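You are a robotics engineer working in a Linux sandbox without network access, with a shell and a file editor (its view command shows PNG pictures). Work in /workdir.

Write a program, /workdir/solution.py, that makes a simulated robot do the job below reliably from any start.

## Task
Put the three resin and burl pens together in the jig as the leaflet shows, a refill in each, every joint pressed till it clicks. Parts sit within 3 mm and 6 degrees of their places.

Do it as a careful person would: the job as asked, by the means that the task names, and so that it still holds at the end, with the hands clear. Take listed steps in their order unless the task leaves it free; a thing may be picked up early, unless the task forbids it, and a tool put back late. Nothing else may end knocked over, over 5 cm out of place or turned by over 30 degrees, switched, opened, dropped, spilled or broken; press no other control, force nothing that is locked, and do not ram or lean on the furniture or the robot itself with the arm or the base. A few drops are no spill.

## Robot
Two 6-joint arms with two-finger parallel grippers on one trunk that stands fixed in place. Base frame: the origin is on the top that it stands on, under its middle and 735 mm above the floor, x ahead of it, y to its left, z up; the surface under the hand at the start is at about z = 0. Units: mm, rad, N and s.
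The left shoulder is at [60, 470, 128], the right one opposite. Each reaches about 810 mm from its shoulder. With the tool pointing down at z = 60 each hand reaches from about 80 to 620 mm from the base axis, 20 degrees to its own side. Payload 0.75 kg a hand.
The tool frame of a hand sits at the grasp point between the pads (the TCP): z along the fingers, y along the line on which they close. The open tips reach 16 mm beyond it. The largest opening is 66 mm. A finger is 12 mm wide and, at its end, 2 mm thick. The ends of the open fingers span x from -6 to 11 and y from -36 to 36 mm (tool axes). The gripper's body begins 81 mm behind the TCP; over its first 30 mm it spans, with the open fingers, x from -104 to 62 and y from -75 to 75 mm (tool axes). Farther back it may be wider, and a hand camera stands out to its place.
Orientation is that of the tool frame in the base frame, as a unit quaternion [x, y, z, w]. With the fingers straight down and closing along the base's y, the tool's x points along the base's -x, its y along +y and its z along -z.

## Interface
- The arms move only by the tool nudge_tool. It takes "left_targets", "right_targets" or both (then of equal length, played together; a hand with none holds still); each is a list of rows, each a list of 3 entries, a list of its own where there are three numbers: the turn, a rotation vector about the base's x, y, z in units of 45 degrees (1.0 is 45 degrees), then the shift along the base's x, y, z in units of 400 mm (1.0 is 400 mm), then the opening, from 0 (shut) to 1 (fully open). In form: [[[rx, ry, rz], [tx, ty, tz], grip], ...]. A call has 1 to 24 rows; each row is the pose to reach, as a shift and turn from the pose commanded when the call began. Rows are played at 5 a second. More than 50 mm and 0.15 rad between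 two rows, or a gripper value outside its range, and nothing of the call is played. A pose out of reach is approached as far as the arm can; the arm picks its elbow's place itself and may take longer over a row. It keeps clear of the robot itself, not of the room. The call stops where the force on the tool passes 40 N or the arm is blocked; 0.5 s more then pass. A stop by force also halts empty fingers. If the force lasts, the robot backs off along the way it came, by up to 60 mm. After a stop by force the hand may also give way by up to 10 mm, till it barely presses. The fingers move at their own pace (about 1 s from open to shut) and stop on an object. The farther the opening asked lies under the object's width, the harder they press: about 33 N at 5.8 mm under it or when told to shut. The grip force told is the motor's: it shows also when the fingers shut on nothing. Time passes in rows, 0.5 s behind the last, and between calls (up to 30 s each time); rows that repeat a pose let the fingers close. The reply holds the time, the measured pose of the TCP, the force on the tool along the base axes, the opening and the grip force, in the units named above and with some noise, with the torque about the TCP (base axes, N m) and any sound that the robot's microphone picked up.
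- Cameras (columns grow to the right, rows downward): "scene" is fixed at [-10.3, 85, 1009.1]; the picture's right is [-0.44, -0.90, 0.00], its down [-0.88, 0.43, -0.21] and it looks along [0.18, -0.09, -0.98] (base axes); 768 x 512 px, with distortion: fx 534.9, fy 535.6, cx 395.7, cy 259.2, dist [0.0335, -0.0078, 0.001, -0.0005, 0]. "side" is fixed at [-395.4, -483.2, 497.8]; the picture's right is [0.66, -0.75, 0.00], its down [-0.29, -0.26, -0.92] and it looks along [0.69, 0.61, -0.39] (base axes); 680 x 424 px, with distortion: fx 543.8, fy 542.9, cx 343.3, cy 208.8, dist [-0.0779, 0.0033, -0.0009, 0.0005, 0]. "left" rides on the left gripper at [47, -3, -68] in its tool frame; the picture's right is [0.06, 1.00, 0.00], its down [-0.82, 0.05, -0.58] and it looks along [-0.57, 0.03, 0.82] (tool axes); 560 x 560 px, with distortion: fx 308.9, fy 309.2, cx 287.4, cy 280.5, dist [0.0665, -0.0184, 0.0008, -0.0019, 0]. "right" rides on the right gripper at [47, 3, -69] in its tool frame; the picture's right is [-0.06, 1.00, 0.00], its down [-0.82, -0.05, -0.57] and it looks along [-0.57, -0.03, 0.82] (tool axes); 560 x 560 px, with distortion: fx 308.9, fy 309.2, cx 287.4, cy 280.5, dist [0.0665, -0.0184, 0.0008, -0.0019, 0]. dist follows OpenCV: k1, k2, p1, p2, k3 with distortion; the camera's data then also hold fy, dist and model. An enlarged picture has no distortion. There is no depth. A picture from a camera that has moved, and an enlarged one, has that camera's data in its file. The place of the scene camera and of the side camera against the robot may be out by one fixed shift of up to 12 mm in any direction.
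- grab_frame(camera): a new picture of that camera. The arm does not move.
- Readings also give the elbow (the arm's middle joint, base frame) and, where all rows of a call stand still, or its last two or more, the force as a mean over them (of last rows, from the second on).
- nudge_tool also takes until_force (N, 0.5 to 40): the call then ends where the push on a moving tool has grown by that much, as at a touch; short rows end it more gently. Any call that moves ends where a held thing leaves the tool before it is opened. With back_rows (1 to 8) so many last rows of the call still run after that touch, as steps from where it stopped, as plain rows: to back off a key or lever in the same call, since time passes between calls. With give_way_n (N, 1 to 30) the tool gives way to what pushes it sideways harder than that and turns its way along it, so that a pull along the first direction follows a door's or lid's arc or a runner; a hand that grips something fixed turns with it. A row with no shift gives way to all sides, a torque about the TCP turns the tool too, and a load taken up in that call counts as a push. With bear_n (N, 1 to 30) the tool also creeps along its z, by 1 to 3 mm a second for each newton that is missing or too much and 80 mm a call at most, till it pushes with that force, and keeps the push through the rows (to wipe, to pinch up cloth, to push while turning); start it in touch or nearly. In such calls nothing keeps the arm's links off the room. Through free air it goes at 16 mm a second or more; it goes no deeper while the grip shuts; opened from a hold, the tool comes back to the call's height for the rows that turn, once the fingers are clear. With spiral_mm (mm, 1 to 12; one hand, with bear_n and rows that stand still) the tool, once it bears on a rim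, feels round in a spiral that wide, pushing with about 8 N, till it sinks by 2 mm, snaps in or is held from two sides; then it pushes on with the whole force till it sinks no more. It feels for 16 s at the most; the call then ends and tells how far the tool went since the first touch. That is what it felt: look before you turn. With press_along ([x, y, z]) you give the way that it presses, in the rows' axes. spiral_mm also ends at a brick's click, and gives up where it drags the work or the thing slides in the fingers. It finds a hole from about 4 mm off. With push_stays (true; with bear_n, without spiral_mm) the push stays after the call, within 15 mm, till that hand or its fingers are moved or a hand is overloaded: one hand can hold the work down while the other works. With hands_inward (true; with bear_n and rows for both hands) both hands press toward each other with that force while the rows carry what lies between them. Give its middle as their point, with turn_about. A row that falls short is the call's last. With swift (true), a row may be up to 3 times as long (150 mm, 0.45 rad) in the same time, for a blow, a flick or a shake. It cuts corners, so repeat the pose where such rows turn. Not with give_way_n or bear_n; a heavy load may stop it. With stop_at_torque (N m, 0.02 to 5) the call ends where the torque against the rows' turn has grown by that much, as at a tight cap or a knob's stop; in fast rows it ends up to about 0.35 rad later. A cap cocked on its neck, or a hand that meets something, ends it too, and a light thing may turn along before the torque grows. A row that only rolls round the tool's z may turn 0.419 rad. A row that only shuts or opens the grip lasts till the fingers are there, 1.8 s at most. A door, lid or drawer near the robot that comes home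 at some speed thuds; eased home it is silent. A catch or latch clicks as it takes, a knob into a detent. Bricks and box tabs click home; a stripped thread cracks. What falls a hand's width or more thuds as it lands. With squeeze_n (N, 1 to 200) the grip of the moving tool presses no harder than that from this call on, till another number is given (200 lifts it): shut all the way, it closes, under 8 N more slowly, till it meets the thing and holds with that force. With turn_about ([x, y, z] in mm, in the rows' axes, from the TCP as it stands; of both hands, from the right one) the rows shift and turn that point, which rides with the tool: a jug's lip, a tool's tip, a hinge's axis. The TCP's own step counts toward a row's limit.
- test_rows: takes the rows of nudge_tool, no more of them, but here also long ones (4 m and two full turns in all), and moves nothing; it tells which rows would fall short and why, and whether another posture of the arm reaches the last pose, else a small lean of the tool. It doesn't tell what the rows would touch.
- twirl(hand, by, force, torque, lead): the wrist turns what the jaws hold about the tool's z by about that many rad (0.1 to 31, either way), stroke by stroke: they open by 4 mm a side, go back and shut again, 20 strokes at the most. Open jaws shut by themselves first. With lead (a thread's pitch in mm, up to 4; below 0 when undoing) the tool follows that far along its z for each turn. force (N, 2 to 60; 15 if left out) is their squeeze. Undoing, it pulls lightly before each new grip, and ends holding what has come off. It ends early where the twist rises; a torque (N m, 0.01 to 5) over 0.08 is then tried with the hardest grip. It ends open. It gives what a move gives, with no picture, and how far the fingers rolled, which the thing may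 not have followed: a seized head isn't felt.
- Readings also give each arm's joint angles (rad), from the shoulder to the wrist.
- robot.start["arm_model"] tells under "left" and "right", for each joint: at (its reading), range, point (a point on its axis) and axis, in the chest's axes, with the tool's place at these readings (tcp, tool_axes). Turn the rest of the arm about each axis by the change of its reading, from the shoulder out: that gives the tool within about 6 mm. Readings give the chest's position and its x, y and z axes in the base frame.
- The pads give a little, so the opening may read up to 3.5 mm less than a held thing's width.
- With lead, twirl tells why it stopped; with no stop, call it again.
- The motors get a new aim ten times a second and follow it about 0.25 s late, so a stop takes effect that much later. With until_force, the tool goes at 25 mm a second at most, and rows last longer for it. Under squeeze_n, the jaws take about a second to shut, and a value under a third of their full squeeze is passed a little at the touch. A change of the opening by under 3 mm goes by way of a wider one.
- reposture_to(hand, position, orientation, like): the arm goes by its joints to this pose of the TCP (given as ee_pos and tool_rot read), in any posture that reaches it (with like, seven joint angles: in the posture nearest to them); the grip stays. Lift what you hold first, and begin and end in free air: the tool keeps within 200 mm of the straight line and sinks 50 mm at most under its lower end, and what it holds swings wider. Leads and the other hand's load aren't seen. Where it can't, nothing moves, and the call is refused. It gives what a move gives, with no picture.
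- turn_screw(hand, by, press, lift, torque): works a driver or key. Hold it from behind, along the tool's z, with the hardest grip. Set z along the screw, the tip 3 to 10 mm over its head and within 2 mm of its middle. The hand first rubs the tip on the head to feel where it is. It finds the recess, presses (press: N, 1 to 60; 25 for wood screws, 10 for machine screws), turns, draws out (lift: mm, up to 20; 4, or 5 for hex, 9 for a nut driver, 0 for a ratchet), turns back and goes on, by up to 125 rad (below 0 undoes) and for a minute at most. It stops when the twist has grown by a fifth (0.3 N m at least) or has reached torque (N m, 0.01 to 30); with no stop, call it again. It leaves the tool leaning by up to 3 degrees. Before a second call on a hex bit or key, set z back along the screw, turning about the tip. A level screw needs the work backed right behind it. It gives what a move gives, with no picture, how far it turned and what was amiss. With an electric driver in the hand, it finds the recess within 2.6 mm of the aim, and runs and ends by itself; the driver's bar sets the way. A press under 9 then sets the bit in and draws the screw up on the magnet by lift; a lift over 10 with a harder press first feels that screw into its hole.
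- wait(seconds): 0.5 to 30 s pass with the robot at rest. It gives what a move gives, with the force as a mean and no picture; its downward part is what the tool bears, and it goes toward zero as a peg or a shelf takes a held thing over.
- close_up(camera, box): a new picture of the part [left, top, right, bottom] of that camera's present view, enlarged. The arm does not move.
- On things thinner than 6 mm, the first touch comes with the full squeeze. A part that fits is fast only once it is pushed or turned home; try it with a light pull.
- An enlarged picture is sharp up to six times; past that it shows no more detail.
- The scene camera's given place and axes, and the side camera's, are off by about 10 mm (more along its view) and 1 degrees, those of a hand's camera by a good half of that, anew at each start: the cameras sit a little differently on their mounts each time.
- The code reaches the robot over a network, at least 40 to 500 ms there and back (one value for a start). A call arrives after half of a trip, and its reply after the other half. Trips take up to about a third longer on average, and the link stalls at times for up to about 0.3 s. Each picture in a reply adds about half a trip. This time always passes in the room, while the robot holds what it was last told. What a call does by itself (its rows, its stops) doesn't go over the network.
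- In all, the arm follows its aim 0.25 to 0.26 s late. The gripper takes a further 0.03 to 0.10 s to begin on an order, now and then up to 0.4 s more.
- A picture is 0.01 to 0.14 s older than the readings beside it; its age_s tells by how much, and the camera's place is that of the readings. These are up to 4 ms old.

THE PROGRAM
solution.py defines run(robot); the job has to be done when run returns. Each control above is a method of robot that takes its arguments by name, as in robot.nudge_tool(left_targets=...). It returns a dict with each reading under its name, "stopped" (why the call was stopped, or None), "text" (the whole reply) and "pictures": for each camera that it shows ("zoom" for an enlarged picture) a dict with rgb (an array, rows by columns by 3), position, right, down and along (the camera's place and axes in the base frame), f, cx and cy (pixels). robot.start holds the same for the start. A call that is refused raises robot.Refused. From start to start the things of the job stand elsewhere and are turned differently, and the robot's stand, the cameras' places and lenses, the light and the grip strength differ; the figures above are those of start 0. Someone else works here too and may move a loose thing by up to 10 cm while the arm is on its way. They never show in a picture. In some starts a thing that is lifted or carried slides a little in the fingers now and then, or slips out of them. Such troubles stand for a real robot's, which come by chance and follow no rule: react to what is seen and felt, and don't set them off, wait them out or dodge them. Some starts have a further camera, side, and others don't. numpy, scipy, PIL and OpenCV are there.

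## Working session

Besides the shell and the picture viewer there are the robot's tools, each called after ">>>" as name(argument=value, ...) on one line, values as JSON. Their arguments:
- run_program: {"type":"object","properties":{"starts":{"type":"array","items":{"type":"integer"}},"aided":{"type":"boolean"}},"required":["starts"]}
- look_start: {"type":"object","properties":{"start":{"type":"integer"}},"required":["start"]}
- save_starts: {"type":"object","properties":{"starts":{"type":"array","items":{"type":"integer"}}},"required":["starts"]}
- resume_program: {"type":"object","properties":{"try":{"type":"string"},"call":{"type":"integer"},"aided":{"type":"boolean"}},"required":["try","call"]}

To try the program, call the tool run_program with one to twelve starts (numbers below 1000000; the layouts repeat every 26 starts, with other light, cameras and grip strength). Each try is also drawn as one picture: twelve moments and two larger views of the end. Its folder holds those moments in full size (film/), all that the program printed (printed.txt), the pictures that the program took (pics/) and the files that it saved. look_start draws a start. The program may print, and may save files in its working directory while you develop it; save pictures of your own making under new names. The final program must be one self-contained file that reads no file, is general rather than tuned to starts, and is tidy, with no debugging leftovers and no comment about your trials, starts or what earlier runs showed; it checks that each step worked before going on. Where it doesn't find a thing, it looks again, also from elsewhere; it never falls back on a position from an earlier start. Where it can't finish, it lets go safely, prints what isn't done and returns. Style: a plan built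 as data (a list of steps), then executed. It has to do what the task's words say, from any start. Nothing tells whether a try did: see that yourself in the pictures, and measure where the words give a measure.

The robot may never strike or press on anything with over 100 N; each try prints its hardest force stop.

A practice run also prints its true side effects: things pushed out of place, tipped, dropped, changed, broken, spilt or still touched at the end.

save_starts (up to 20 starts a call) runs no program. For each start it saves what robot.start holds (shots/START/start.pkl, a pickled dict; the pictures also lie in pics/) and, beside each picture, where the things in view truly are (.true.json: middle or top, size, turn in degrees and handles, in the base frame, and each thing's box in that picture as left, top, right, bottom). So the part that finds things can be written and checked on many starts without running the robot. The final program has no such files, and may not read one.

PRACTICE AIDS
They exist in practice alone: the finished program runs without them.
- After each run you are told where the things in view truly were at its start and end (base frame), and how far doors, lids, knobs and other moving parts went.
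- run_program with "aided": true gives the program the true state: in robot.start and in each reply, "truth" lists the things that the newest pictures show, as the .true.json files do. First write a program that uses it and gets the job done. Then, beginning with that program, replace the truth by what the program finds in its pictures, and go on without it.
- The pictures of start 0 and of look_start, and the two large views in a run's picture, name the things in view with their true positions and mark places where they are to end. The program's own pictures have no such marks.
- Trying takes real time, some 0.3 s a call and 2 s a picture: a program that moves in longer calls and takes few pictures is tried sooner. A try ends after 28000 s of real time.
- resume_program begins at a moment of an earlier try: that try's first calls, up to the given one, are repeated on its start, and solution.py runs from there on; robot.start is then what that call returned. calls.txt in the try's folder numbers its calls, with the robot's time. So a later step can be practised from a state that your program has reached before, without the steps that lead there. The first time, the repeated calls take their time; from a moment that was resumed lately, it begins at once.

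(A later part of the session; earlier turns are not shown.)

```bash
cd /workdir && sed -n 420,900p solution.py
```

```text
    for low, high, _ in blocks:
        if high[2] - low[2] > 1:
            a, b = (np.add(low, 0.3) - points) / toward, (np.subtract(high, 0.3) - points) / toward
            enter, leave = np.minimum(a, b).max(1), np.maximum(a, b).min(1)
            hidden |= (enter < leave) & (leave > 1)
    return hidden


board_outline = Blocks([BOARD, *RACKS, *LABELS], screens=JIG)
jig_outline = Blocks(JIG, MARKS)

# The leaflet leans on an easel.  Its frame has z off the sheet, x up it from the middle of its foot.
LEAFLET_SHEET, LEAFLET_SLOPE = ((6.0, -210.0, -0.1), (303.0, 210.0, 0.0), LIGHTER), 60.0
LEAFLET_PLAN = ((17.0, -181.0, -0.1), (85.5, -22.0, 0.0), DARKER)
leaflet_outline = Blocks([LEAFLET_SHEET, LEAFLET_PLAN, ((28.0, -173.5, -0.1), (74.0, -29.5, 0.0), WOODEN)])


def white_balance(picture):
    """Gains for the colours that give the board's wood its true hue, or None if little of it shows."""
    pixels = picture.project([(x, y, BOARD_TOP) for x in (30, 110, 125) for y in range(-300, 301, 10)])
    shown = picture.shows(pixels)
    if shown.sum() < 25:
        return None
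    red, blue = np.exp(WOOD_CHROMA - np.median(chroma(picture.sample(pixels[shown], picture.rgb)), axis=0))
    return np.array([red, 1, blue])


def search_board(picture, guess, trust, swing):
    """Match the board from many directions of view, up to `swing` rad off the guess."""
    def best_of(starts, reaches, count):
        matches = [match_edges(picture, board_outline, guess, trust, reaches, start) for start in starts]
        return sorted(matches, key=lambda match: -match.found)[:count]

    angles = np.linspace(-swing, swing, 2 * max(1, round(swing * picture.focal[0] / 11)) + 1)
    rough = best_of([pose(rotation=turn([a, b, 0])) @ guess for a in angles for b in angles], (10, 6), 4)
    fine = best_of([match.pose for match in rough], (6, 4, 3, 2), 1)[0]
    return best_of([fine.pose @ pose((0, along, 0)) for along in range(-60, 61, 6)], (6, 4, 3, 2), 1)[0]


def find_board(picture):
    """Pose of the board in the base frame, or None.  Sets the picture's pose in the board's frame."""
    cell = 4.0
    x, y = np.meshgrid(np.arange(-200, 1000, cell), np.arange(-900, 900, cell), indexing="ij")
    picture.pose = picture.told
    pixels = picture.project(np.stack([x, y, np.full_like(x, BOARD_TOP)], -1))
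    colour = picture.sample(pixels)
    warmth, shown = colour[..., 0] - colour[..., 2], picture.shows(pixels)
    plan = (np.clip(warmth - np.median(warmth[shown]), -5, 40) * shown).astype(np.float32)
    u, v = np.meshgrid(*[np.arange(-360, 361, cell)] * 2, indexing="ij")
    candidates = []
    for yaw in np.radians(np.arange(-60, 61, 3)):
        bx, by = u * math.cos(yaw) + v * math.sin(yaw), v * math.cos(yaw) - u * math.sin(yaw)
        wood, rim = ((bx > BOARD[0][0] - margin) & (bx < BOARD[1][0] + margin)
                     & (np.abs(by) < BOARD[1][1] + margin) for margin in (0, 24))
        template = (wood / wood.sum() - (rim & ~wood) / (rim & ~wood).sum()).astype(np.float32)
        candidates += [(score, pose((x[i, j], y[i, j], 0), turn([0, 0, yaw])))
                       for score, i, j in peaks(cv2.filter2D(plan, -1, template), 3, 6)]
    candidates.sort(key=lambda candidate: -candidate[0])
    guesses = [inverse(picture.told) @ board @ pose((along, across, 0)) for _, board in candidates[:4]
               for along in (-20, 0, 20) for across in (-50, -25, 0, 25, 50)]
    best = max((match_edges(picture, board_outline, guess, spread((1, 1, 5), 20), (12, 8, 5, 3, 2, 2))
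                for guess in guesses), key=lambda match: match.found)
    if best.share < 0.4 or best.found < 120:
        return None
    picture.pose = inverse(best.pose)
    return level(picture.told @ best.pose)


# ------------------------------------------------------------------------------------ the arms

MOVING_JOINTS = [0, 1, 3, 4, 5, 6]


class Linkage:
    """An arm with a spherical wrist.  At zero angles it points straight up."""

    def __init__(self, model, chest):
        at, points, axes, limits = (np.array(model[key], float)[MOVING_JOINTS]
                                    for key in ("at", "point", "axis", "range"))
        undone, upright_points, upright_axes = np.eye(4), [], []
        for angle, point, axis in zip(at, points, unit(axes)):
            upright_points.append(carry(undone, point))
            upright_axes.append(undone[:3, :3] @ axis)
            undone = undone @ pose(point) @ pose(rotation=turn(-angle * axis)) @ pose(-point)
        self.signs = np.sign(np.sum(upright_axes, axis=1))
        self.limits = np.sort(limits * self.signs[:, None], axis=1)
        self.shoulder = upright_points[1] + np.round(chest)
        self.upper = upright_points[2] - upright_points[1]
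        self.fore = upright_points[4][2] - upright_points[2][2]
        self.hand = carry(undone, model["tcp"])[2] - upright_points[4][2]

    def frames(self, q):
        """The frame of each link, and last that of the tool, in the base frame."""
        offsets = (self.shoulder, (0, 0, 0), (self.upper[0], 0, self.upper[2]), (0, 0, self.fore),
                   (0, 0, 0), (0, 0, self.hand))
        frame, frames = np.eye(4), []
        for i, (angle, offset) in enumerate(zip(q, offsets)):
            c, s = math.cos(angle), math.sin(angle)
            about_z = i in (0, 3, 5)
            frame = frame @ pose(offset, [[c, -s, 0], [s, c, 0], [0, 0, 1]] if about_z
                                 else [[c, 0, s], [0, 1, 0], [-s, 0, c]])
            frames.append(frame)
        return frames

    def tool(self, q):
        return self.frames(q)[-1]

    def angles(self, tool):
        """Joint angles for a tool pose, elbow up, or None if it lies too far."""
        wrist = tool[:3, 3] - self.hand * tool[:3, 2] - self.shoulder
        upper, bend = math.hypot(self.upper[0], self.upper[2]), math.atan2(self.upper[0], self.upper[2])
        span = np.linalg.norm(wrist)
        cosine = (span ** 2 - upper ** 2 - self.fore ** 2) / (2 * upper * self.fore)
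        if abs(cosine) > 0.9995:
            return None
        elbow = math.acos(cosine)
        swing = math.atan2(wrist[1], wrist[0])
        lift = (math.atan2(math.hypot(wrist[0], wrist[1]), wrist[2]) - bend
                - math.atan2(self.fore * math.sin(elbow), upper + self.fore * cosine))
        rest = turn([0, -(lift + elbow + bend), 0]) @ turn([0, 0, -swing]) @ tool[:3, :3]
        return np.array([swing, lift, elbow + bend, math.atan2(rest[1, 2], rest[0, 2]),
                         math.acos(np.clip(rest[2, 2], -1, 1)), math.atan2(rest[2, 1], -rest[2, 0])])

    def slopes(self, q, point):
        """How a point of the tool moves with each joint, in mm per rad."""
        frames = self.frames(q)
        place = carry(frames[-1], point)
        return np.column_stack([np.cross(frame[:3, 2 if i in (0, 3, 5) else 1], place - frame[:3, 3])
                                for i, frame in enumerate(frames)])

    def slack(self, q):
        """How far (rad) the angles stay from the joints' ends and from stretched postures."""
        if q is None:
            return -1.0
        stretched = q[2] - math.atan2(self.upper[0], self.upper[2]) - 0.15
        return min((q - self.limits[:, 0]).min(), (self.limits[:, 1] - q).min(), stretched,
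                   q[4] - 0.25)

    def leverage(self, q):
        """Gravity's moment about each joint, in units of the hand's weight times a metre."""
        frames = self.frames(q)
        elbow, wrist, tip = (frames[i][:3, 3] for i in (2, 3, 5))
        masses = ((0.6 * elbow + 0.4 * self.shoulder, 0.9, 1), ((elbow + wrist) / 2, 0.8, 2),
                  ((wrist + tip) / 2, 1.0, 5))
        moments = np.zeros(6)
        for i, frame in enumerate(frames):
            axis = frame[:3, 2 if i in (0, 3, 5) else 1]
            for place, weight, last_joint in masses:
                if i <= last_joint:
                    arm = place - frame[:3, 3]
                    moments[i] += weight * (arm[0] * axis[1] - arm[1] * axis[0]) / 1000
        return moments


class Calibration:
    """Kalman estimate of where an arm's tool and camera truly are, given its motor angles."""

    JOINTS, SAG, MOUNT, BASE = slice(0, 6), slice(6, 12), slice(12, 18), slice(18, 24)
    SIGMA = np.r_[[0.04] * 6, [0.015] * 6, [0.012] * 3, 5, 5, 10, 0.002, 0.002, 0.02, 20.0, 20.0, 2.0]
    STEPS = SIGMA * 1e-3

    def __init__(self, linkage, base, mount):
        self.linkage, self.base, self.told_mount = linkage, base, mount
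        self.state = np.zeros(24)
        self.covariance = np.diag(self.SIGMA ** 2)

    def mount(self, state=None):
        return stepped(self.told_mount, (self.state if state is None else state)[self.MOUNT])

    def origin(self, state=None):
        return stepped(self.base, (self.state if state is None else state)[self.BASE])

    def errors(self, q, state):
        return state[self.JOINTS] + state[self.SAG] * self.linkage.leverage(q)

    def tool(self, q, state=None):
        state = self.state if state is None else state
        return self.origin(state) @ self.linkage.tool(q + self.errors(q, state))

    def camera(self, q, state=None):
        return self.tool(q, state) @ self.mount(state)

    def angles(self, tool):
        """The motor angles that truly put the tool there, or None."""
        q = self.linkage.angles(inverse(self.origin()) @ tool)
        return None if q is None else q - self.errors(q, self.state)

    def travelled(self, angles):
        """Let the estimate age as the joints turn."""
        self.covariance[self.JOINTS, self.JOINTS] += np.diag(2e-8 + 3e-6 * np.abs(angles))

    def predict(self, model):
        """A pose that depends on the state, its slopes, and the information matrix of it."""
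        now = model(self.state)
        slopes = np.column_stack([step_between(now, model(self.state + step))
                                  for step in np.diag(self.STEPS)]) / self.STEPS
        floor = np.linalg.inv(spread(0.05, 0.1))
        return now, slopes, np.linalg.inv(slopes @ self.covariance @ slopes.T + floor)

    def correct(self, model, match):
        """Take in a match that began from `predict(model)`."""
        now, slopes, trust = self.predict(model)
        gain = self.covariance @ slopes.T @ trust
        self.state = self.state + gain @ step_between(now, match.pose)
        narrowed = np.linalg.inv(trust) - np.linalg.inv(trust + match.information)
        self.covariance = self.covariance - gain @ narrowed @ gain.T


TIP_Z, TIP_X = 16.0, (-1.4, 8.6)


def finger_corners(opening):
    """One finger's outline as the hand's camera sees it, from its outer side round to its inner."""
    front, back = (np.array([x, opening / 2, TIP_Z]) for x in TIP_X[::-1])
    outer = front + (0, 1.6, 0)
    return np.array([outer + 30 * np.array([0.2, 0.432, -1]), outer, front, back,
                     back + 45 * np.array([-0.355, 0.097, -1])])


def finger_outline(opening):
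    corners, points, tangents = finger_corners(opening), [], []
    for side in (1, -1):
        for a, b, count in zip(corners, corners[1:], (20, 3, 10, 25)):
            for share in np.arange(1, count + 1) / (count + 1):
                points.append((a + (b - a) * share) * (1, side, 1))
                tangents.append(unit(b - a) * (side, 1, side))
    return Outline(np.array(points), np.array(tangents), np.tile(DARKER, (len(points), 1)))


def hide_fingers(picture, mount, opening):
    corners = finger_corners(opening)
    solid = np.vstack([corners, corners[1] + 60 * np.array([0.2, 0.432, -1]),
                       corners[3] + 75 * np.array([-0.355, 0.097, -1]),
                       corners[3] + 75 * np.array([-0.355, 0.4, -1])])
    for side in (1, -1):
        picture.hide(picture.pixels(carry(inverse(mount), solid * (1, side, 1))), picture.focal[0] / 130)


# ------------------------------------------------------------------------------------ the parts

class Shape:
    """A turned part: (height, radius) from its lower end to its upper, the bores of its ends, the
    heights of lines round it, the block of a clip, and the heights between which it mirrors."""

    def __init__(self, profile, bores=(0.0, 0.0), lines=(), clip=None, mirrors=(0, 0)):
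        self.profile, self.bores, self.lines, self.clip = np.array(profile, float), bores, lines, clip
        self.mirrors = mirrors
        self.length, self.radius = self.profile[-1, 0], self.profile[:, 1].max()

    def radius_at(self, heights):
        return np.interp(heights, *self.profile.T, left=0, right=0)

    def covers(self, points, eye):
        """Which points the part hides from the eye; both are given in the part's frame."""
        steps = np.r_[0.5, 1, 2, 3:40:1.5, 40:160:4]
        path = points[:, None] + unit(eye - points)[:, None] * steps[:, None]
        return (np.hypot(path[..., 0], path[..., 1]) < self.radius_at(path[..., 2]) - 0.25).any(1)

    def surface(self, low=-99.0, high=999.0):
        """Points on the part's surface between two heights."""
        heights = np.linspace(max(low, 0), min(high, self.length), 9)
        angles = np.linspace(0, 2 * math.pi, 12, endpoint=False)
        return np.array([(radius * math.cos(angle), radius * math.sin(angle), height)
                         for height, radius in zip(heights, self.radius_at(heights)) for angle in angles])

    @property
    def hull(self):
        """Points on the whole part, with its clip."""
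        return np.vstack([self.surface(), *(product(*zip(*self.clip[:2])) if self.clip else ())])

    def outline(self, eye, floor=-99.0):
        """The edges that show from the eye, where all below a height is hidden."""
        gap = min(1.5, self.radius / 4)
        ring = np.vstack([(0, 0), self.profile, (self.length, 0)])
        run = np.diff(ring, axis=0)
        normals = unit(np.column_stack([run[:, 0], -run[:, 1]]))
        far, bearing = math.hypot(eye[0], eye[1]) + 1e-6, math.atan2(eye[1], eye[0])
        pieces = []

        def add(angles, z, r, along, keep, contrast=PAINTED):
            c, s, zero = np.cos(angles), np.sin(angles), np.zeros_like(angles)
            tangents = np.column_stack([along[0] * c - along[1] * s, along[0] * s + along[1] * c,
                                        along[2] + zero])
            points = np.column_stack([r * c, r * s, z + zero])
            pieces.append((points[keep], tangents[keep], np.tile(contrast, (keep.sum(), 1))))

        for (z, r), (dz, dr) in zip(ring, run):
            cosine = (r + dr / dz * (eye[2] - z)) / far if dz > 1.2 else 2.0
            if abs(cosine) < 0.98:
                shares = np.arange(0.5, max(1, round(dz / gap))) / max(1, round(dz / gap))
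                for side in (1, -1):
                    add(np.full(len(shares), bearing + side * math.acos(cosine)), z + dz * shares,
                        r + dr * shares, side * unit(np.array([dr, 0, dz])), shares > 0)
        for (z, r), below, above in zip(self.profile, normals, normals[1:]):
            corner = below[0] * above[1] - below[1] * above[0]
            if corner > 0.15 and r > 0.5:
                angles = np.linspace(0, 2 * math.pi, round(6 * r / gap) + 6, endpoint=False)
                facing = [n[0] * (far * np.cos(angles - bearing) - r) + n[1] * (eye[2] - z) > 0
                          for n in (below, above)]
                crease = corner > 0.5 and r > 3
                add(angles, z, r, (0, 1, 0), facing[0] | facing[1] if crease else facing[0] != facing[1])
        for z in self.lines:
            angles = bearing + np.linspace(-1.1, 1.1, 9)
            add(angles, z, self.radius_at(z), (0, 1, 0), far * np.cos(angles - bearing) > self.radius)
        for z, bore, side in ((0.0, self.bores[0], -1), (self.length, self.bores[1], 1)):
            if bore and side * (eye[2] - z) > 0.15 * far:
                angles = np.linspace(0, 2 * math.pi, 24, endpoint=False)
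                add(angles, z, bore, (0, side, 0), angles >= 0, DARKER)
        if self.clip:
            clip = Blocks([self.clip], gap=gap)(eye)
            pieces.append((clip.points, clip.tangents, 0 * clip.contrast))
        points, tangents, contrast = (np.vstack(column) for column in zip(*pieces))
        shown = (~self.covers(points, eye) & ~behind([self.clip] if self.clip else [], points, eye)
                 & ((points[:, 2] <= self.mirrors[0]) | (points[:, 2] >= self.mirrors[1]))
                 & ((points[:, 2] > floor) | (np.hypot(*points[:, :2].T) > self.radius + 1)))
        return Outline(points[shown], tangents[shown], contrast[shown])


@dataclass(frozen=True)
class Kind:
    name: str
    shape: Shape
    seat: float           # height of its lower end in the finished pen
    entry: float          # how far above its seat it meets the pen
    tight: float          # how far above its seat the pressing begins; 0 if it is just set in
    pinches: tuple        # heights at which it may be held, the best first
    shoulder: float = 0   # what lies below this height ends up inside the pen
    resin: tuple = None   # the heights between which it is resin
    rack: tuple = None    # x, sign of y, and z of its places on the board, and how deep it sits there

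    @property
    def sunk(self):
        """The height below which it is hidden in its pen."""
        return -99.0 if self.resin else self.shoulder or self.entry


NIB = Kind("nib", Shape([(0, 1.9), (12, 6.0), (16, 6.45), (28.2, 6.6), (28.21, 7.0), (34, 7.0),
                         (34.01, 4.2), (40.5, 4.2), (42, 3.6)], (0, 3.0)),
           HOLE_FLOOR, 24, 0, (32.5,), rack=(-RACK_X, 1, 20.0, 21.2))
LONG = Kind("long barrel", Shape([(0, 6.95), (14, 7.58), (28, 7.98), (43, 8.05), (58, 7.77)], (4.5, 4.5)),
            62, 8, 8, (42, 34, 51, 24, 14), resin=(0, 43))
BAND = Kind("band", Shape([(0, 3.6), (1.5, 4.2), (8, 4.2), (8.01, 7.8), (9.5, 8.3), (18.5, 8.3), (20, 7.8),
                           (20.01, 4.2), (32.5, 4.2), (34, 3.6)], (3.0, 3.0), (11.9, 12.85, 15.9, 16.85)),
            112, 8, 8, (15.5, 18), 8, rack=(RACK_X, 1, 21.0, 8.0))
BLUE_END = (90, 98)
REFILL = Kind("refill", Shape([(0, 0.5), (3.5, 1.2), (5.3, 2.6), (90, 2.6), (97.1, 2.6), (98, 1.9)],
                              lines=(90,), mirrors=(9, 90)),
              62, 84, 0, (70, 50, 40), rack=(RACK_X, -1, 22.0, 30.0))
SHORT = Kind("short barrel", Shape([(0, 7.8), (14, 8.08), (28, 7.8), (42, 7.0)], (4.5, 4.5)),
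             132, 28, 14, (27, 35, 18, 10), resin=(10, 42))
CAP = Kind("clip cap", Shape([(0, 3.6), (1.5, 4.2), (8, 4.2), (8.01, 7.2), (16.7, 7.2), (20.1, 6.0), (22, 0.1)],
                             clip=((-10.65, -2.2, -23), (-9.5, 2.2, 12.7), PAINTED)),
           166, 31, 8, (14.5,), 8, rack=(-RACK_X, -1, 47.3, 8.0))


@dataclass(eq=False)
class Part:
    kind: Kind
    colour: str
    pose: np.ndarray = None    # z along its axis, from its lower end; None while it is missing
    last: np.ndarray = None    # the pose in which it rested before it went missing
    lost_at: np.ndarray = None
    racked: bool = False
    fitted: bool = False
    tried: tuple = ()          # poses of the tool with which it has been worked on

    def __str__(self):
        return f"{self.colour} {self.kind.name}"

    @property
    def lying(self):
        return lean(self.pose) > 45

    @property
    def middle(self):
        return carry(self.pose, (0, 0, self.kind.shape.length / 2))

    def surface(self):
        return carry(self.pose, self.kind.shape.hull)

    def lose(self, point=None):
        self.lost_at = self.middle if point is None else point
        self.last, self.pose, self.fitted = self.pose, None, False

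    def staleness(self, tool):
        """How often the tool has been in about this pose for it."""
        steps = [step_between(before, tool) for before in self.tried]
        return sum(np.linalg.norm(step[:3]) < 0.3 and np.linalg.norm(step[3:]) < 20 for step in steps)


# ------------------------------------------------------------------------------------ moving

class Trouble(Exception):
    """Something did not go as planned; the step may be tried again."""


STIFFNESS = np.array([43.0, 265.0, 227.0, 78.0, 45.0, 10.4])   # of the joints, N m per rad
FRICTION = np.array([4.5, 10.0, 5.5, 2.5, 3.0, 4.5]) * 1e-3    # how far they trail, rad
NIMBLE = np.array([1.0, 0.6, 1.0, 3.0, 3.0, 0.0]) * 1e-3       # their shares in a fine correction
WIDEST = 66.0
PINCH = np.array([3.3, 0.0, 12.0])   # the point of the tool that is put on a part's axis


class Servo:
    """Learns how far each soft joint's command has to lead: for gravity, always, and for friction."""

    def __init__(self):
        self.gains = np.column_stack([-5 / STIFFNESS, np.zeros(6), FRICTION])
        self.covariance = np.array([np.diag(np.square([2 / stiffness, 0.002, 0.3 * friction]))
                                    for stiffness, friction in zip(STIFFNESS, FRICTION)])

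    def lead(self, leverage, direction):
        return (self.gains * np.column_stack([leverage, np.ones(6), direction])).sum(1)

    def learn(self, leverage, direction, trailed, joints):
        for j in joints:
            terms, covariance = np.array([leverage[j], 1, direction[j]]), self.covariance[j]
            covariance[1, 1] += 0.0007 ** 2
            gain = covariance @ terms / (terms @ covariance @ terms + 0.002 ** 2)
            self.gains[j] += gain * np.clip(trailed[j] - terms @ self.gains[j], -0.012, 0.012)
            covariance -= np.outer(gain, terms @ covariance)


class Arm:
    """One arm with its hand and camera.  Poses are true ones, in the board's frame."""

    def __init__(self, robot, side):
        self.robot, self.side = robot, side
        self.linkage = Linkage(robot.start["arm_model"][side], robot.start["chest position"])
        self.servo = Servo()
        self.command = None      # the commanded joint angles, while they are known
        self.guessed = False     # whether they are only a guess
        self.opening = WIDEST    # the commanded opening
        self.clicks = 0          # joints heard to take, less those heard to come apart
        self.calibrated = False
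        self.balance = np.ones(3)
        self.read(robot.start)
        self.lens = Picture(robot.start["pictures"][side])
        mount = inverse(self.linkage.tool(self.q)) @ self.lens.told
        self.calibration = Calibration(self.linkage, pose(), mount)
        self.calibrate_mount(self.lens)

    @property
    def tool(self):
        return self.calibration.tool(self.q)

    @property
    def camera(self):
        return self.calibration.camera(self.q)

    def angles(self, tool):
        """Joint angles for a pose, or None where the arm can't take it."""
        q = self.calibration.angles(tool)
        return q if self.linkage.slack(q) > 0 else None

    def listen(self, reply):
        heard = " ".join(re.findall("heard: (.*)", reply["text"]))
        self.clicks += heard.count("snap") + heard.count("click") - heard.count("pop")

    def read(self, reply):
        self.listen(reply)
        self.joints = list(reply[f"{self.side}_joint angles"])
        self.width = reply[f"{self.side}_width"]
        self.refine(reply[f"{self.side}_ee_pos"])

    def refine(self, position):
        """Refine the coarse readings of the joints by the finer one of the tool's place."""
        q = np.array(self.joints)[MOVING_JOINTS] * self.linkage.signs
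        slopes = self.linkage.slopes(q, (0, 0, 0))
        miss = position - self.linkage.tool(q)[:3, 3]
        self.q = q + slopes.T @ np.linalg.solve(slopes @ slopes.T + 200 ** 2 * np.eye(3), miss)

    def lead(self, q, direction=np.zeros(6)):
        return self.servo.lead(self.linkage.leverage(q), direction)

    def anchor(self):
        """Command the pose that the arm is in, so that later shifts start from a known command.

        Close to its own body the robot refuses that; the command is then a guess for one call.
        """
        if self.command is None:
```

```bash
cd /workdir && sed -n 900,1400p solution.py
```

```text
        if self.command is None:
            self.command, self.guessed = self.q + self.lead(self.q), False
            tool = self.linkage.tool(self.command)
            try:
                self.read(self.robot.reposture_to(
                    hand=self.side, position=tool[:3, 3].tolist(), like=self.joints,
                    orientation=Rotation.from_matrix(tool[:3, :3]).as_quat().tolist()))
            except self.robot.Refused:
                self.guessed = True

    def rows(self, tools):
        """The argument that asks the robot for these poses, which are in its own frame."""
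        start = self.linkage.tool(self.q + self.lead(self.q) if self.command is None else self.command)
        return {f"{self.side}_targets": [[(turn_vector(tool[:3, :3] @ start[:3, :3].T) / (math.pi / 4)).tolist(),
                                          ((tool - start)[:3, 3] / 400).tolist(), self.opening / WIDEST]
                                         for tool in tools]}

    def fouls(self, tool):
        """Whether the robot finds a pose too near the foot of this arm."""
        q = self.angles(tool)
        goal = self.linkage.tool(q + self.lead(q))
        outward = (goal[:3, 3] - self.linkage.shoulder) * (1, 1, 0)
        if np.linalg.norm(outward) > 230 or goal[2, 3] > 150:
            return False
        tools = [shifted(goal, share * (unit(outward) + UP)) for share in (90, -7)]
        return "robot's body" in self.robot.test_rows(**self.rows(tools))["text"]

    def play(self, commands):
        for first in range(0, len(commands), 24):
            self.anchor()
            batch, before = commands[first:first + 24], self.q
            reply = self.robot.nudge_tool(**self.rows(map(self.linkage.tool, batch)))
            self.read(reply)
            self.calibration.travelled(self.q - before)
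            changed = any(words in reply["text"] for words in ("now the measured", "out of reach"))
            self.command = None if changed or self.guessed or reply["stopped"] else batch[-1]
            if reply["stopped"]:
                raise Trouble(f"the {self.side} arm was stopped ({reply['stopped']})")

    def follow(self, path, free=True):
        """Go along joint angles, leading each joint by what gravity and friction take from it."""
        points, commands = [self.q, *path], []
        for k, q in enumerate(path):
            ahead = points[min(k + 4, len(path))] - points[max(0, min(k, len(path) - 8))]
            direction = np.clip(ahead / 0.002, -1, 1)
            commands.append(q + self.lead(q, direction))
        self.play(commands + commands[-1:] * 2 + [path[-1] + self.lead(path[-1])])
        if free:
            moved = (np.abs(direction) == 1) & ((self.q - points[0]) * direction > 0.004)
            self.servo.learn(self.linkage.leverage(self.q), direction, commands[-1] - self.q,
                             np.flatnonzero(moved))

    def between(self, start, end, eased=False):
        """Joint angles from start to end, close enough together to be played as rows."""
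        count = 4 if eased else 1
        while True:
            shares = np.linspace(0, 1, count + 1)
            path = start + np.outer((1 - np.cos(math.pi * shares)) / 2 if eased else shares, end - start)
            tools = [self.linkage.tool(q) for q in path]
            steps = np.array([step_between(a, b) for a, b in zip(tools, tools[1:])])
            excess = max(np.linalg.norm(steps[:, 3:], axis=1).max() / 38,
                         np.linalg.norm(steps[:, :3], axis=1).max() / 0.12)
            if excess <= 1:
                return list(path[1:])
            count = math.ceil(count * excess)

    def line(self, goal, pace=3.0, free=True):
        """Move the tool straight to a pose, by `pace` mm a row."""
        start = self.tool
        step = step_between(start, goal)
        count = math.ceil(max(np.linalg.norm(step[3:]), 200 * np.linalg.norm(step[:3]), 3 * pace) / pace)
        path = [self.calibration.angles(blend(start, goal, k / count)) for k in range(1, count + 1)]
        if any(q is None for q in path) or np.abs(np.diff([self.q, *path], axis=0)).max() > 0.3:
            raise Trouble(f"the {self.side} arm can't go straight there")
        self.follow(path, free)

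    def slopes(self, q, point):
        return self.calibration.origin()[:3, :3] @ self.linkage.slopes(q, point)

    def inch(self, step, eagerness=1.0):
        """Turn some joints by a small step, while the others stand still."""
        self.anchor()
        direction = np.sign(step) * (np.abs(step) > 0.0005)
        rest = np.where(direction != 0, self.q + self.lead(self.q), self.command)
        friction = (self.lead(self.q, direction) - self.lead(self.q)) * eagerness
        step = step * np.abs(direction)
        shares = np.linspace(0, 1, 3 + int(np.abs(step).max() / 0.003))
        self.play([rest + 0.6 * friction] + [rest + friction + share * step for share in (*shares[1:], 1, 1)]
                  + [rest + step])

    def lift_step(self, height):
        """The step of the shoulder alone that lifts the tool so far."""
        return np.eye(6)[1] * height / self.slopes(self.q, PINCH)[2, 1]

    def settle(self, goal, point=PINCH, aside=0.7, upward=1.3):
        """Bring a point of the tool to where the goal has it.  Tells whether it got near enough."""
        eagerness, weights = np.ones(6), np.array([1, 1, 0.3])
        for tries in range(15):
            miss, before = carry(goal, point) - carry(self.tool, point), self.q
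            easing = 1 + max(0, tries - 8) / 10
            near = np.linalg.norm(miss[:2]) < aside * easing
            if near and abs(miss[2]) < upward * easing:
                return True
            if np.linalg.norm(miss[:2]) > 5:
                self.line(shifted(goal, UP * max(0, -miss[2])), 1.0)
                continue
            if near or abs(miss[2]) > upward + 1:
                step = self.lift_step(0.8 * miss[2])
            else:
                slopes = weights[:, None] * self.slopes(self.q, point) * NIMBLE
                step = NIMBLE * (slopes.T @ np.linalg.solve(slopes @ slopes.T + 0.04 * np.eye(3), miss * weights))
            self.inch(step, eagerness)
            done, asked = (self.q - before) * np.sign(step), np.abs(step)
            eagerness += (asked > 0.0005) * (0.2 * (done < 0.3 * asked) - 0.2 * (done > asked + 0.002))
        return False

    def bear(self, goal, point, force, extra=0.0):
        """Push with a force (N, a vector) at a point of the tool, which is to stay at the goal.

        Returns by how much the joints miss the goal; `extra` is added to their commands.
        """
        q = self.calibration.angles(goal)
        if q is None:
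            raise Trouble(f"the {self.side} arm can't press there")
        twist = force @ self.slopes(q, point) / 1000 / STIFFNESS
        command = q + self.lead(q, np.clip(twist / 0.004, -1, 1) * (0, 1, 0.7, 0, 0, 0)) + twist + extra
        self.anchor()
        halfway = (self.command + command) / 2
        self.play(self.between(self.command, halfway) + self.between(halfway, command))
        return q - self.q

    def grip(self, opening):
        self.opening = opening
        self.anchor()
        self.play([self.command] * 2)

    def picture(self, box=None):
        reply = (self.robot.grab_frame(camera=self.side) if box is None
                 else self.robot.close_up(camera=self.side, box=[float(edge) for edge in box]))
        self.listen(reply)
        picture = Picture(reply["pictures"][self.side if box is None else "zoom"], self.balance)
        self.refine((picture.told @ inverse(self.calibration.told_mount))[:3, 3])
        picture.pose = self.camera
        hide_fingers(picture, self.calibration.mount(), self.width)
        return picture

    def close_up(self, points):
        """An enlarged picture of these points."""
        pixels = self.lens.pixels(carry(inverse(self.camera), points))
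        low, high = np.clip([pixels.min(0), pixels.max(0)], 0, self.lens.size)
        half = np.clip((high - low).max() / 2 + 12, self.lens.size.min() / 12, self.lens.size.min() / 2 - 1)
        middle = np.clip((low + high) / 2, half, self.lens.size - 1 - half)
        return self.picture([*(middle - half), *(middle + half)])

    def calibrate_mount(self, picture):
        """Learn how the camera sits on the hand from where it sees the fingers."""
        def fingers(state):
            return inverse(self.calibration.mount(state))

        outline = finger_outline(self.width)
        guess, _, trust = self.calibration.predict(fingers)
        matches = [match_edges(picture, lambda eye: outline, guess, trust, (20, 12, 6, 3, 2),
                               shifted(guess, (x, y, z)))
                   for x in (-8, 0, 8) for y in (-8, 0, 8) for z in range(-28, 29, 7)]
        self.calibration.correct(fingers, max(matches, key=lambda match: match.found))

    def look(self):
        """A picture by which the arm is calibrated against the board."""
        def board(state):
            return inverse(self.calibration.camera(self.q, state))

        picture = self.picture()
        guess, _, trust = self.calibration.predict(board)
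        match = match_edges(picture, board_outline, guess, trust, (10, 6, 4, 3, 2))
        for swing in (0.05, 0.16) if self.calibrated else (0.16,):
            if not self.calibrated or match.share < 0.7:
                match = max(match, search_board(picture, guess, trust, swing), key=lambda match: match.found)
        if match.share > 0.48 and match.found > (30 if self.calibrated else 80):
            self.calibration.correct(board, match)
            picture.pose = self.camera
            balance = white_balance(picture)
            if balance is not None:
                balance = self.balance + (balance - self.balance) * (0.2 if self.calibrated else 1)
                picture.smooth *= balance / self.balance
                self.balance = balance
            self.calibrated = True
        return picture


# ------------------------------------------------------------------------------------ recognising

# A colour's chroma (u, v) lies where a * u + b * v + c is positive for each of its rows.
RESINS = {"teal": ((-1, -0.46, -0.07), (-1, 0, 0.03), (-0.35, -1, 0.08), (0, 1, 0.33)),
          "red": ((1, 0.5, -0.13), (1, 0, -0.15), (0.25, -1, 0.02), (0, 1, 0.42)),
          "purple": ((0.5, 1, -0.11), (1, -0.1, -0.01), (-0.6, 1, 0.05)),
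          "blue": ((-1, 0, 0.05), (-1, 1, -0.2), (0, 1, -0.12))}
WORK_AREA = ((-215.0, -440.0), (260.0, 440.0))


def tint(rgb, colour):
    """Positive where pixels have a resin's colour."""
    rows = np.array(RESINS[colour], np.float32)
    return (chroma(rgb) @ rows[:, :2].T + rows[:, 2]).min(-1)


def resin_mask(picture, colour):
    soft = cv2.GaussianBlur(picture.smooth, (0, 0), 0.5 + picture.focal[0] / 1000)
    mask = (tint(soft, colour) > 0) & (soft.max(-1) > 35) & (picture.hidden == 0)
    return cv2.morphologyEx(mask.astype(np.uint8), cv2.MORPH_CLOSE, np.ones((3, 3)))


def odd_mask(picture):
    """Where small things stand out from what lies round them."""
    background = cv2.medianBlur(np.clip(picture.smooth, 0, 255).astype(np.uint8), 45)
    change = np.linalg.norm(np.log((picture.smooth + 10) / (background + 10.0)), axis=-1)
    mask = cv2.morphologyEx((change > 0.22).astype(np.uint8), cv2.MORPH_CLOSE, np.ones((3, 3)))
    return mask & (1 - cv2.dilate(picture.hidden, np.ones((9, 9))))


def blobs(mask, least):
    """Middle pixels of the mask's patches, the largest first."""
    _, _, stats, middles = cv2.connectedComponentsWithStats(mask)
    areas = stats[1:, cv2.CC_STAT_AREA]
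    return [middles[1 + i] for i in np.argsort(-areas) if areas[i] >= least]


def colour_of(picture, points):
    """The middling colour of those points that the picture shows, or None if it shows few."""
    pixels = picture.project(points)
    shown = picture.shows(pixels)
    return np.median(picture.sample(pixels[shown]), axis=0) if shown.mean() > 0.8 else None


def is_blue(picture, frame):
    """Whether the end of a refill at this pose shows its blue."""
    toward = unit(carry(inverse(frame), picture.pose[:3, 3]) * (1, 1, 0))
    colours = [colour_of(picture, carry(frame, 0.4 * REFILL.shape.surface(95, 95) * (1, 1, 0) + spot))
               for spot in (1.8 * toward + 92.5 * UP, 97 * UP - 0.5 * toward)]
    return all(colour is not None and chroma(colour)[0] < 0.06 and chroma(colour) @ (-1, 1) > least
               for colour, least in zip(colours, (0.07, 0.2)))


def fills_bore(picture, refill, band):
    """Whether the band's dark bore is hidden by the refill's bright shaft."""
    bore = colour_of(picture, carry(band, BAND.shape.surface(BAND.shape.length) * (0.3, 0.3, 1)))
    shaft = colour_of(picture, carry(refill, REFILL.shape.surface(20, 30) * (0.5, 0.5, 1)))
    return bore is None or shaft is None or bore.mean() > 0.5 * shaft.mean()


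def clip_twist(picture, frame):
    """By how many degrees a cap is clearly turned against a pose; 0 if it is not.

    The clip is a plain strip between two edges, with lines across its top.
    """
    def changes(line, along):
        """How much the colour changes along a line, for each twist and for copies of the line."""
        points = np.asarray(line) + np.asarray(along)[:, None]
        pixels = picture.project(np.array([carry(rolled(frame, twist), points) for twist in twists]))
        steps = np.diff(np.log(picture.sample(pixels) + 10), axis=2)
        return np.ma.array(np.abs(steps).mean(-1).sum(-1), mask=~picture.shows(pixels).all(-1))

    def across(start, end):
        heights = np.arange(foot + 1, top - 1, 2)
        return changes(np.linspace((face, start, 0), (face, end, 0), 6), np.outer(heights, UP))

    def ridges(*offsets):
        return changes(ridge, np.outer(offsets, (0, 1, 0))).filled(0)

    (face, _, foot), (_, half, top), _ = CAP.shape.clip
    eye = carry(inverse(frame), picture.pose[:3, 3])
    twists = np.arange(-70, 71, 2) + math.degrees(math.atan2(-eye[1], -eye[0]))
    ridge = np.vstack([np.linspace((face, 0, top - 1.1), (face, 0, top), 8),
                       np.linspace((face, 0, top), (-8, 0, top), 18)])
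    lines = ridges(-1.4, -0.5, 0.5, 1.4).min(1) - 0.5 * ridges(-3.2, 3.2).mean(1)
    plain = np.minimum(across(-1.4, 1.4), 0.4).mean(1).filled(0.2)
    left, right = (np.minimum(across(side - 0.5, side + 0.5), 0.3).mean(1).filled(0) for side in (-half, half))
    score = 0.4 * np.minimum(lines, 1.5) - 2 * plain + 2 * np.minimum(left, right) + (left + right) / 2
    score = cv2.GaussianBlur(score[None], (0, 0), 1.0)[0]
    best = twists[score.argmax()]
    return best if abs(best) > 6 and score.max() > score[np.abs(twists) < 5].max(initial=0.2) + 0.35 else 0.0


def match_part(picture, kind, floor, guess, trust_for, wander, far_starts=(), likely=lambda frame: True):
    """Fit a part that may have wandered so many millimetres, or farther if that fits clearly better.

    What lies below the height `floor` of the part is hidden.
    """
    def outline(eye):
        return kind.shape.outline(eye, floor)

    def fitted(twist):
        frame, starts = rolled(guess, twist), [rolled(start, twist) for start in far_starts]
        near = locate(picture, outline, frame, trust_for(frame, wander), likely=likely)
        if near.share > 0.8 and likely(near.pose):
            return near
        far = locate(picture, outline, frame, trust_for(frame, 3 + wander), starts, tries=5, likely=likely)
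        better = far.found > near.found + 6 and far.share > near.share + 0.15
        return far if better or not likely(near.pose) else near

    match = fitted(0)
    twist = clip_twist(picture, match.pose) if kind is CAP else 0
    return fitted(twist + math.degrees(step_between(guess, match.pose)[2])) if twist else match


def grounds(point, slack=7.0):
    """The heights on which a thing may rest at a place, the lowest first."""
    heights = [0.0]
    for low, high, _ in (BOARD, *RACKS, *JIG):
        outside = np.maximum(np.subtract(low, point), np.subtract(point, high))[:2].max()
        if outside < slack:
            heights = (heights if outside > 10 - slack else []) + [high[2]]
    return heights


def lying_pose(shape, middle, heading):
    """A part on its side, its x pointing up."""
    axis = turn(UP * math.radians(heading))[:, 0]
    return advanced(frame_along(middle, axis, UP), -shape.length / 2)


def rest_trust(kind, frame, wander):
    """How well a resting part's pose is known, if it may have wandered so many millimetres."""
    if lean(frame) < 45:
        return spread((0.4, 0.4, 0.1), (wander, wander, 0.7))
    return spread((4 * wander, 2, 10 if kind is CAP else 0.1), (0.7, wander, wander), UP * kind.shape.length / 2,
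                  frame_along((0, 0, 0), UP, frame[2, :3])[:3, :3])


def resin_overlap(picture, mask, kind, frame):
    """Share of the resin in the picture and of the resin of a barrel at this pose that coincide."""
    shape = kind.shape
    expected = picture.patch(picture.project(carry(frame, shape.surface(*kind.resin))))
    burl = (kind.resin[1], shape.length) if kind.resin[0] == 0 else (0, kind.resin[0])
    toward = carry(inverse(frame), picture.pose[:3, 3])[2] - np.mean(kind.resin)
    if toward * (np.mean(burl) - np.mean(kind.resin)) > 0:
        expected &= 1 - picture.patch(picture.project(carry(frame, shape.surface(*burl))))
    expected = (expected > 0) & (picture.hidden == 0)
    _, labels = cv2.connectedComponents(mask)
    seen = np.isin(labels, labels[expected]) & (mask > 0)
    return (seen & expected).sum() / max((seen | expected).sum(), 1)


def recognise(picture, pixel, kind, colour):
    """How well (0 to 1) a part of this kind explains what shows round a pixel, and its pose."""
    shape, guesses = Shape(kind.shape.profile, kind.shape.bores, kind.shape.lines, kind.shape.clip), []
    marked = np.mean(kind.resin or (BLUE_END if kind is REFILL else (0, shape.length)))
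    for ground in [0.0] + [high[2] for _, high, _ in (BOARD, *RACKS, *JIG)]:
        upright, flat = (picture.on_level(pixel, ground + height)[0] for height in (marked, shape.radius))
        if kind not in (CAP, REFILL) and ground in grounds(upright, 12):
            guesses.append(pose((*upright[:2], ground)))
        if ground in grounds(flat, 12):
            guesses += [rolled(advanced(lying_pose(shape, flat, heading), shape.length / 2 - marked), roll)
                        for heading in range(0, 360, 5 if kind is REFILL else 10)
                        for roll in ((-60, 60, 180) if kind is CAP else (0,))]
    mask = resin_mask(picture, colour) if kind.resin else None

    def overlap(frame):
        if kind is REFILL:
            return float(is_blue(picture, frame))
        return resin_overlap(picture, mask, kind, frame) if kind.resin else 1.0

    slid = []
    for guess in guesses:
        trust = rest_trust(kind, guess, 4) + spread(0.1, 1e3)
        score, start = slide(picture, shape.outline, inverse(picture.pose) @ guess, trust)[0]
        slid.append((score + 0.2 * (lean(guess) < 45), picture.pose @ start))
    slid.sort(key=lambda scored: -scored[0])
    best = (0.0, None)
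    for _, start in sorted(slid[:8], key=lambda scored: -scored[0] * overlap(scored[1]))[:3]:
        match = locate(picture, shape.outline, start, rest_trust(kind, start, 1.5), tries=1)
        if match.expected > 30 and min(abs(match.pose[2, 3] - ground - shape.radius * (lean(start) > 45))
                                       for ground in grounds(Part(kind, colour, match.pose).middle)) < 5:
            best = max(best, (match.share * min(1, overlap(match.pose) / 0.8), match.pose),
                       key=lambda scored: scored[0])
    return best


def leaflet_pose(x, y, yaw):
    return pose((x, y, 0), turn(UP * math.radians(yaw)) @ turn([0, -math.radians(LEAFLET_SLOPE), 0]))


def find_leaflet(picture):
    """The best match of the leaflet, found by the wooden patch in its plan of the jig."""
    usual, patch = leaflet_pose(190, 0, 0), np.mean(LEAFLET_PLAN[:2], axis=0)
    up, across = np.meshgrid(np.arange(-60.0, 180, 3), np.arange(-480.0, 480, 3), indexing="ij")
    pixels = picture.project(carry(usual, np.stack([up, across, 0 * up], -1)))
    warmth = np.clip(chroma(picture.sample(pixels)) @ (1, -1), 0, 0.6) * picture.shows(pixels)
    score = 1.8 * cv2.blur(warmth, (46, 14)) - 1.8 * cv2.blur(warmth, (58, 26))
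    trust = spread((0.2, 0.2, 3), (10, 10, 0.7), patch, usual[:3, :3].T)
    guesses = []
    for _, i, j in peaks(score, 3, 12):
        for frame in (leaflet_pose(0, 0, yaw) for yaw in range(-20, 21, 5)):
            middle = carry(frame, patch)
            guesses.append(shifted(frame, picture.on_level(pixels[i, j], middle[2])[0] - middle))
    return max((locate(picture, leaflet_outline, guess, trust, worth=50, tries=1) for guess in guesses),
               key=lambda match: match.found)


# ------------------------------------------------------------------------------------ keeping clear

PARKED = np.array([0.25, -0.45, 1.6, 0.0, 1.75, 0.0])   # for the left arm; the right one mirrors it
PEGS = [(0.0, side * y, 4.0, 37.0) for side in (1, -1) for y in RACK_Y]   # x, y, radius, top
POSTS = [(-RACK_X, -y, 6.8, 55.0) for y in RACK_Y]
CLUTTER_FROM, CLUTTER_TOP = 405.0, 110.0   # other things stand beyond the board's ends
LIFTS = np.array([40, 80, 125, 175, 230, 290])


def box_points(low, high, gap):
    """Points on the faces of a box."""
    axes = [np.linspace(a, b, math.ceil((b - a) / gap) + 1) for a, b in zip(low, high)]
    grid = np.stack(np.meshgrid(*axes), -1).reshape(-1, 3)
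    return grid[((grid == low) | (grid == high)).any(1)]


# Rail, hand camera, the housing opposite it, and the wrist.
HAND_BODY = np.vstack([box_points((-22, -75, -111), (22, 75, -81), 15),
                       box_points((22, -18, -105), (62, 18, -64), 14),
                       box_points((-104, -24, -155), (-22, 24, -94), 17),
                       box_points((-32, -42, -235), (32, 42, -111), 22)])


def hand_points(opening):
    """Points of the hand in the tool's frame, and the room (mm) that each needs round it."""
    fingers = [(x, side * y, TIP_Z - depth) for depth in (0, 4, 9, 15, 22, 30, 40, 50, 62, 76)
               for x in np.linspace(TIP_X[0] - 0.355 * min(depth, 60), TIP_X[1] + 0.2 * min(depth, 60), 4)
               for y in (opening / 2, opening / 2 + 1.8 + 0.432 * min(depth, 62)) for side in (1, -1)]
    room = np.r_[[0.04 * (TIP_Z - z) for _, _, z in fingers], np.full(len(HAND_BODY), 5.0)]
    return np.vstack([fingers, HAND_BODY]), room


def block(low, high, frame=np.eye(4), rounding=0.0):
    """An obstacle: its pose, half sizes, and the radius by which it is larger than these."""
    return frame @ pose(np.add(low, high) / 2), np.subtract(high, low) / 2 - rounding, rounding


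def column(frame, radius, height):
    return block((-radius, -radius, 0), (radius, radius, height), frame, min(0.6 * radius, height / 2))


class Obstacles:
    def __init__(self, blocks):
        frames, self.halves, self.roundings = map(np.array, zip(*blocks))
        self.places, self.axes = frames[:, :3, 3], frames[:, :3, :3]

    def distances(self, points, which=slice(None)):
        local = (points - self.places[which, None]) @ self.axes[which]
        beyond = np.abs(local) - self.halves[which, None]
        return (np.linalg.norm(np.maximum(beyond, 0), axis=2) + np.minimum(beyond.max(2), 0)
                - self.roundings[which, None])

    def gaps(self, arm, q, opening, load=np.zeros((0, 3))):
        """The room left between each near obstacle and the hand, its load and its forearm."""
        frames = [arm.calibration.origin() @ frame
                  for frame in arm.linkage.frames(q + arm.calibration.errors(q, arm.calibration.state))]
        points, room = HANDS[min(HANDS, key=lambda width: abs(width - opening))]
        points = np.vstack([carry(frames[5], points), carry(frames[5], load),
                            np.linspace(frames[2][:3, 3], frames[3][:3, 3], 9)])
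        room = np.r_[room, np.zeros(len(load)), np.full(9, 42.0)]
        near = self.distances(points[::23]).min(1) < 90
        return np.append((self.distances(points, near) - room).min(1), 40.0)


HANDS = {opening: hand_points(opening) for opening in range(4, 67, 2)}


def raised(arm, q, height):
    """The posture with the tool at least so high, drawn in or out as far as its reach asks."""
    tool = arm.calibration.tool(q)
    if tool[2, 3] >= height:
        return q
    inward = unit((carry(arm.calibration.origin(), arm.linkage.shoulder) - tool[:3, 3]) * (1, 1, 0))
    for pull in sorted(range(-120, 200, 15), key=abs):
        lifted = arm.angles(shifted(tool, UP * (height - tool[2, 3]) + inward * pull))
        if lifted is not None and np.abs(lifted - q).max() < 1.3:
            return lifted
    return q + (0, -(height - tool[2, 3]) / 450, 0, 0, 0, 0)


def route(arm, goal, obstacles, load):
    """Joint angles on the lowest way to the goal that keeps clear, slowing at each corner.

    The shoulder swings along with the other joints if it can, else before or after them.
    """
    ends = [arm.q, goal]
    places = np.array([arm.calibration.tool(q)[:3, 3] for q in ends])
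    spare = [obstacles.gaps(arm, q, arm.opening, load).min() - 1.5 for q in ends]

    def margin(q):
        away = np.linalg.norm(places - arm.calibration.tool(q)[:3, 3], axis=1)
        return obstacles.gaps(arm, q, arm.opening, load).min() - min(15, *(spare + 0.12 * away))

    tried = []
    for swing, height in product(("along", "first", "last"), (0, *(places[:, 2].min() + LIFTS))):
        up, over = (raised(arm, q, height) for q in ends)
        swung = {"along": up, "first": np.r_[over[0], up[1:]], "last": np.r_[up[0], over[1:]]}[swing]
        corners = [ends[0], up, swung, over, goal]
        path = [q for a, b in zip(corners, corners[1:]) if np.abs(b - a).max() > 1e-6
                for q in arm.between(a, b, eased=True)] or [goal]
        tried.append((min(margin(q) for a, b in zip([arm.q, *path], path) for q in ((a + b) / 2, b)), path))
        if tried[-1][0] >= 0:
            return path
```

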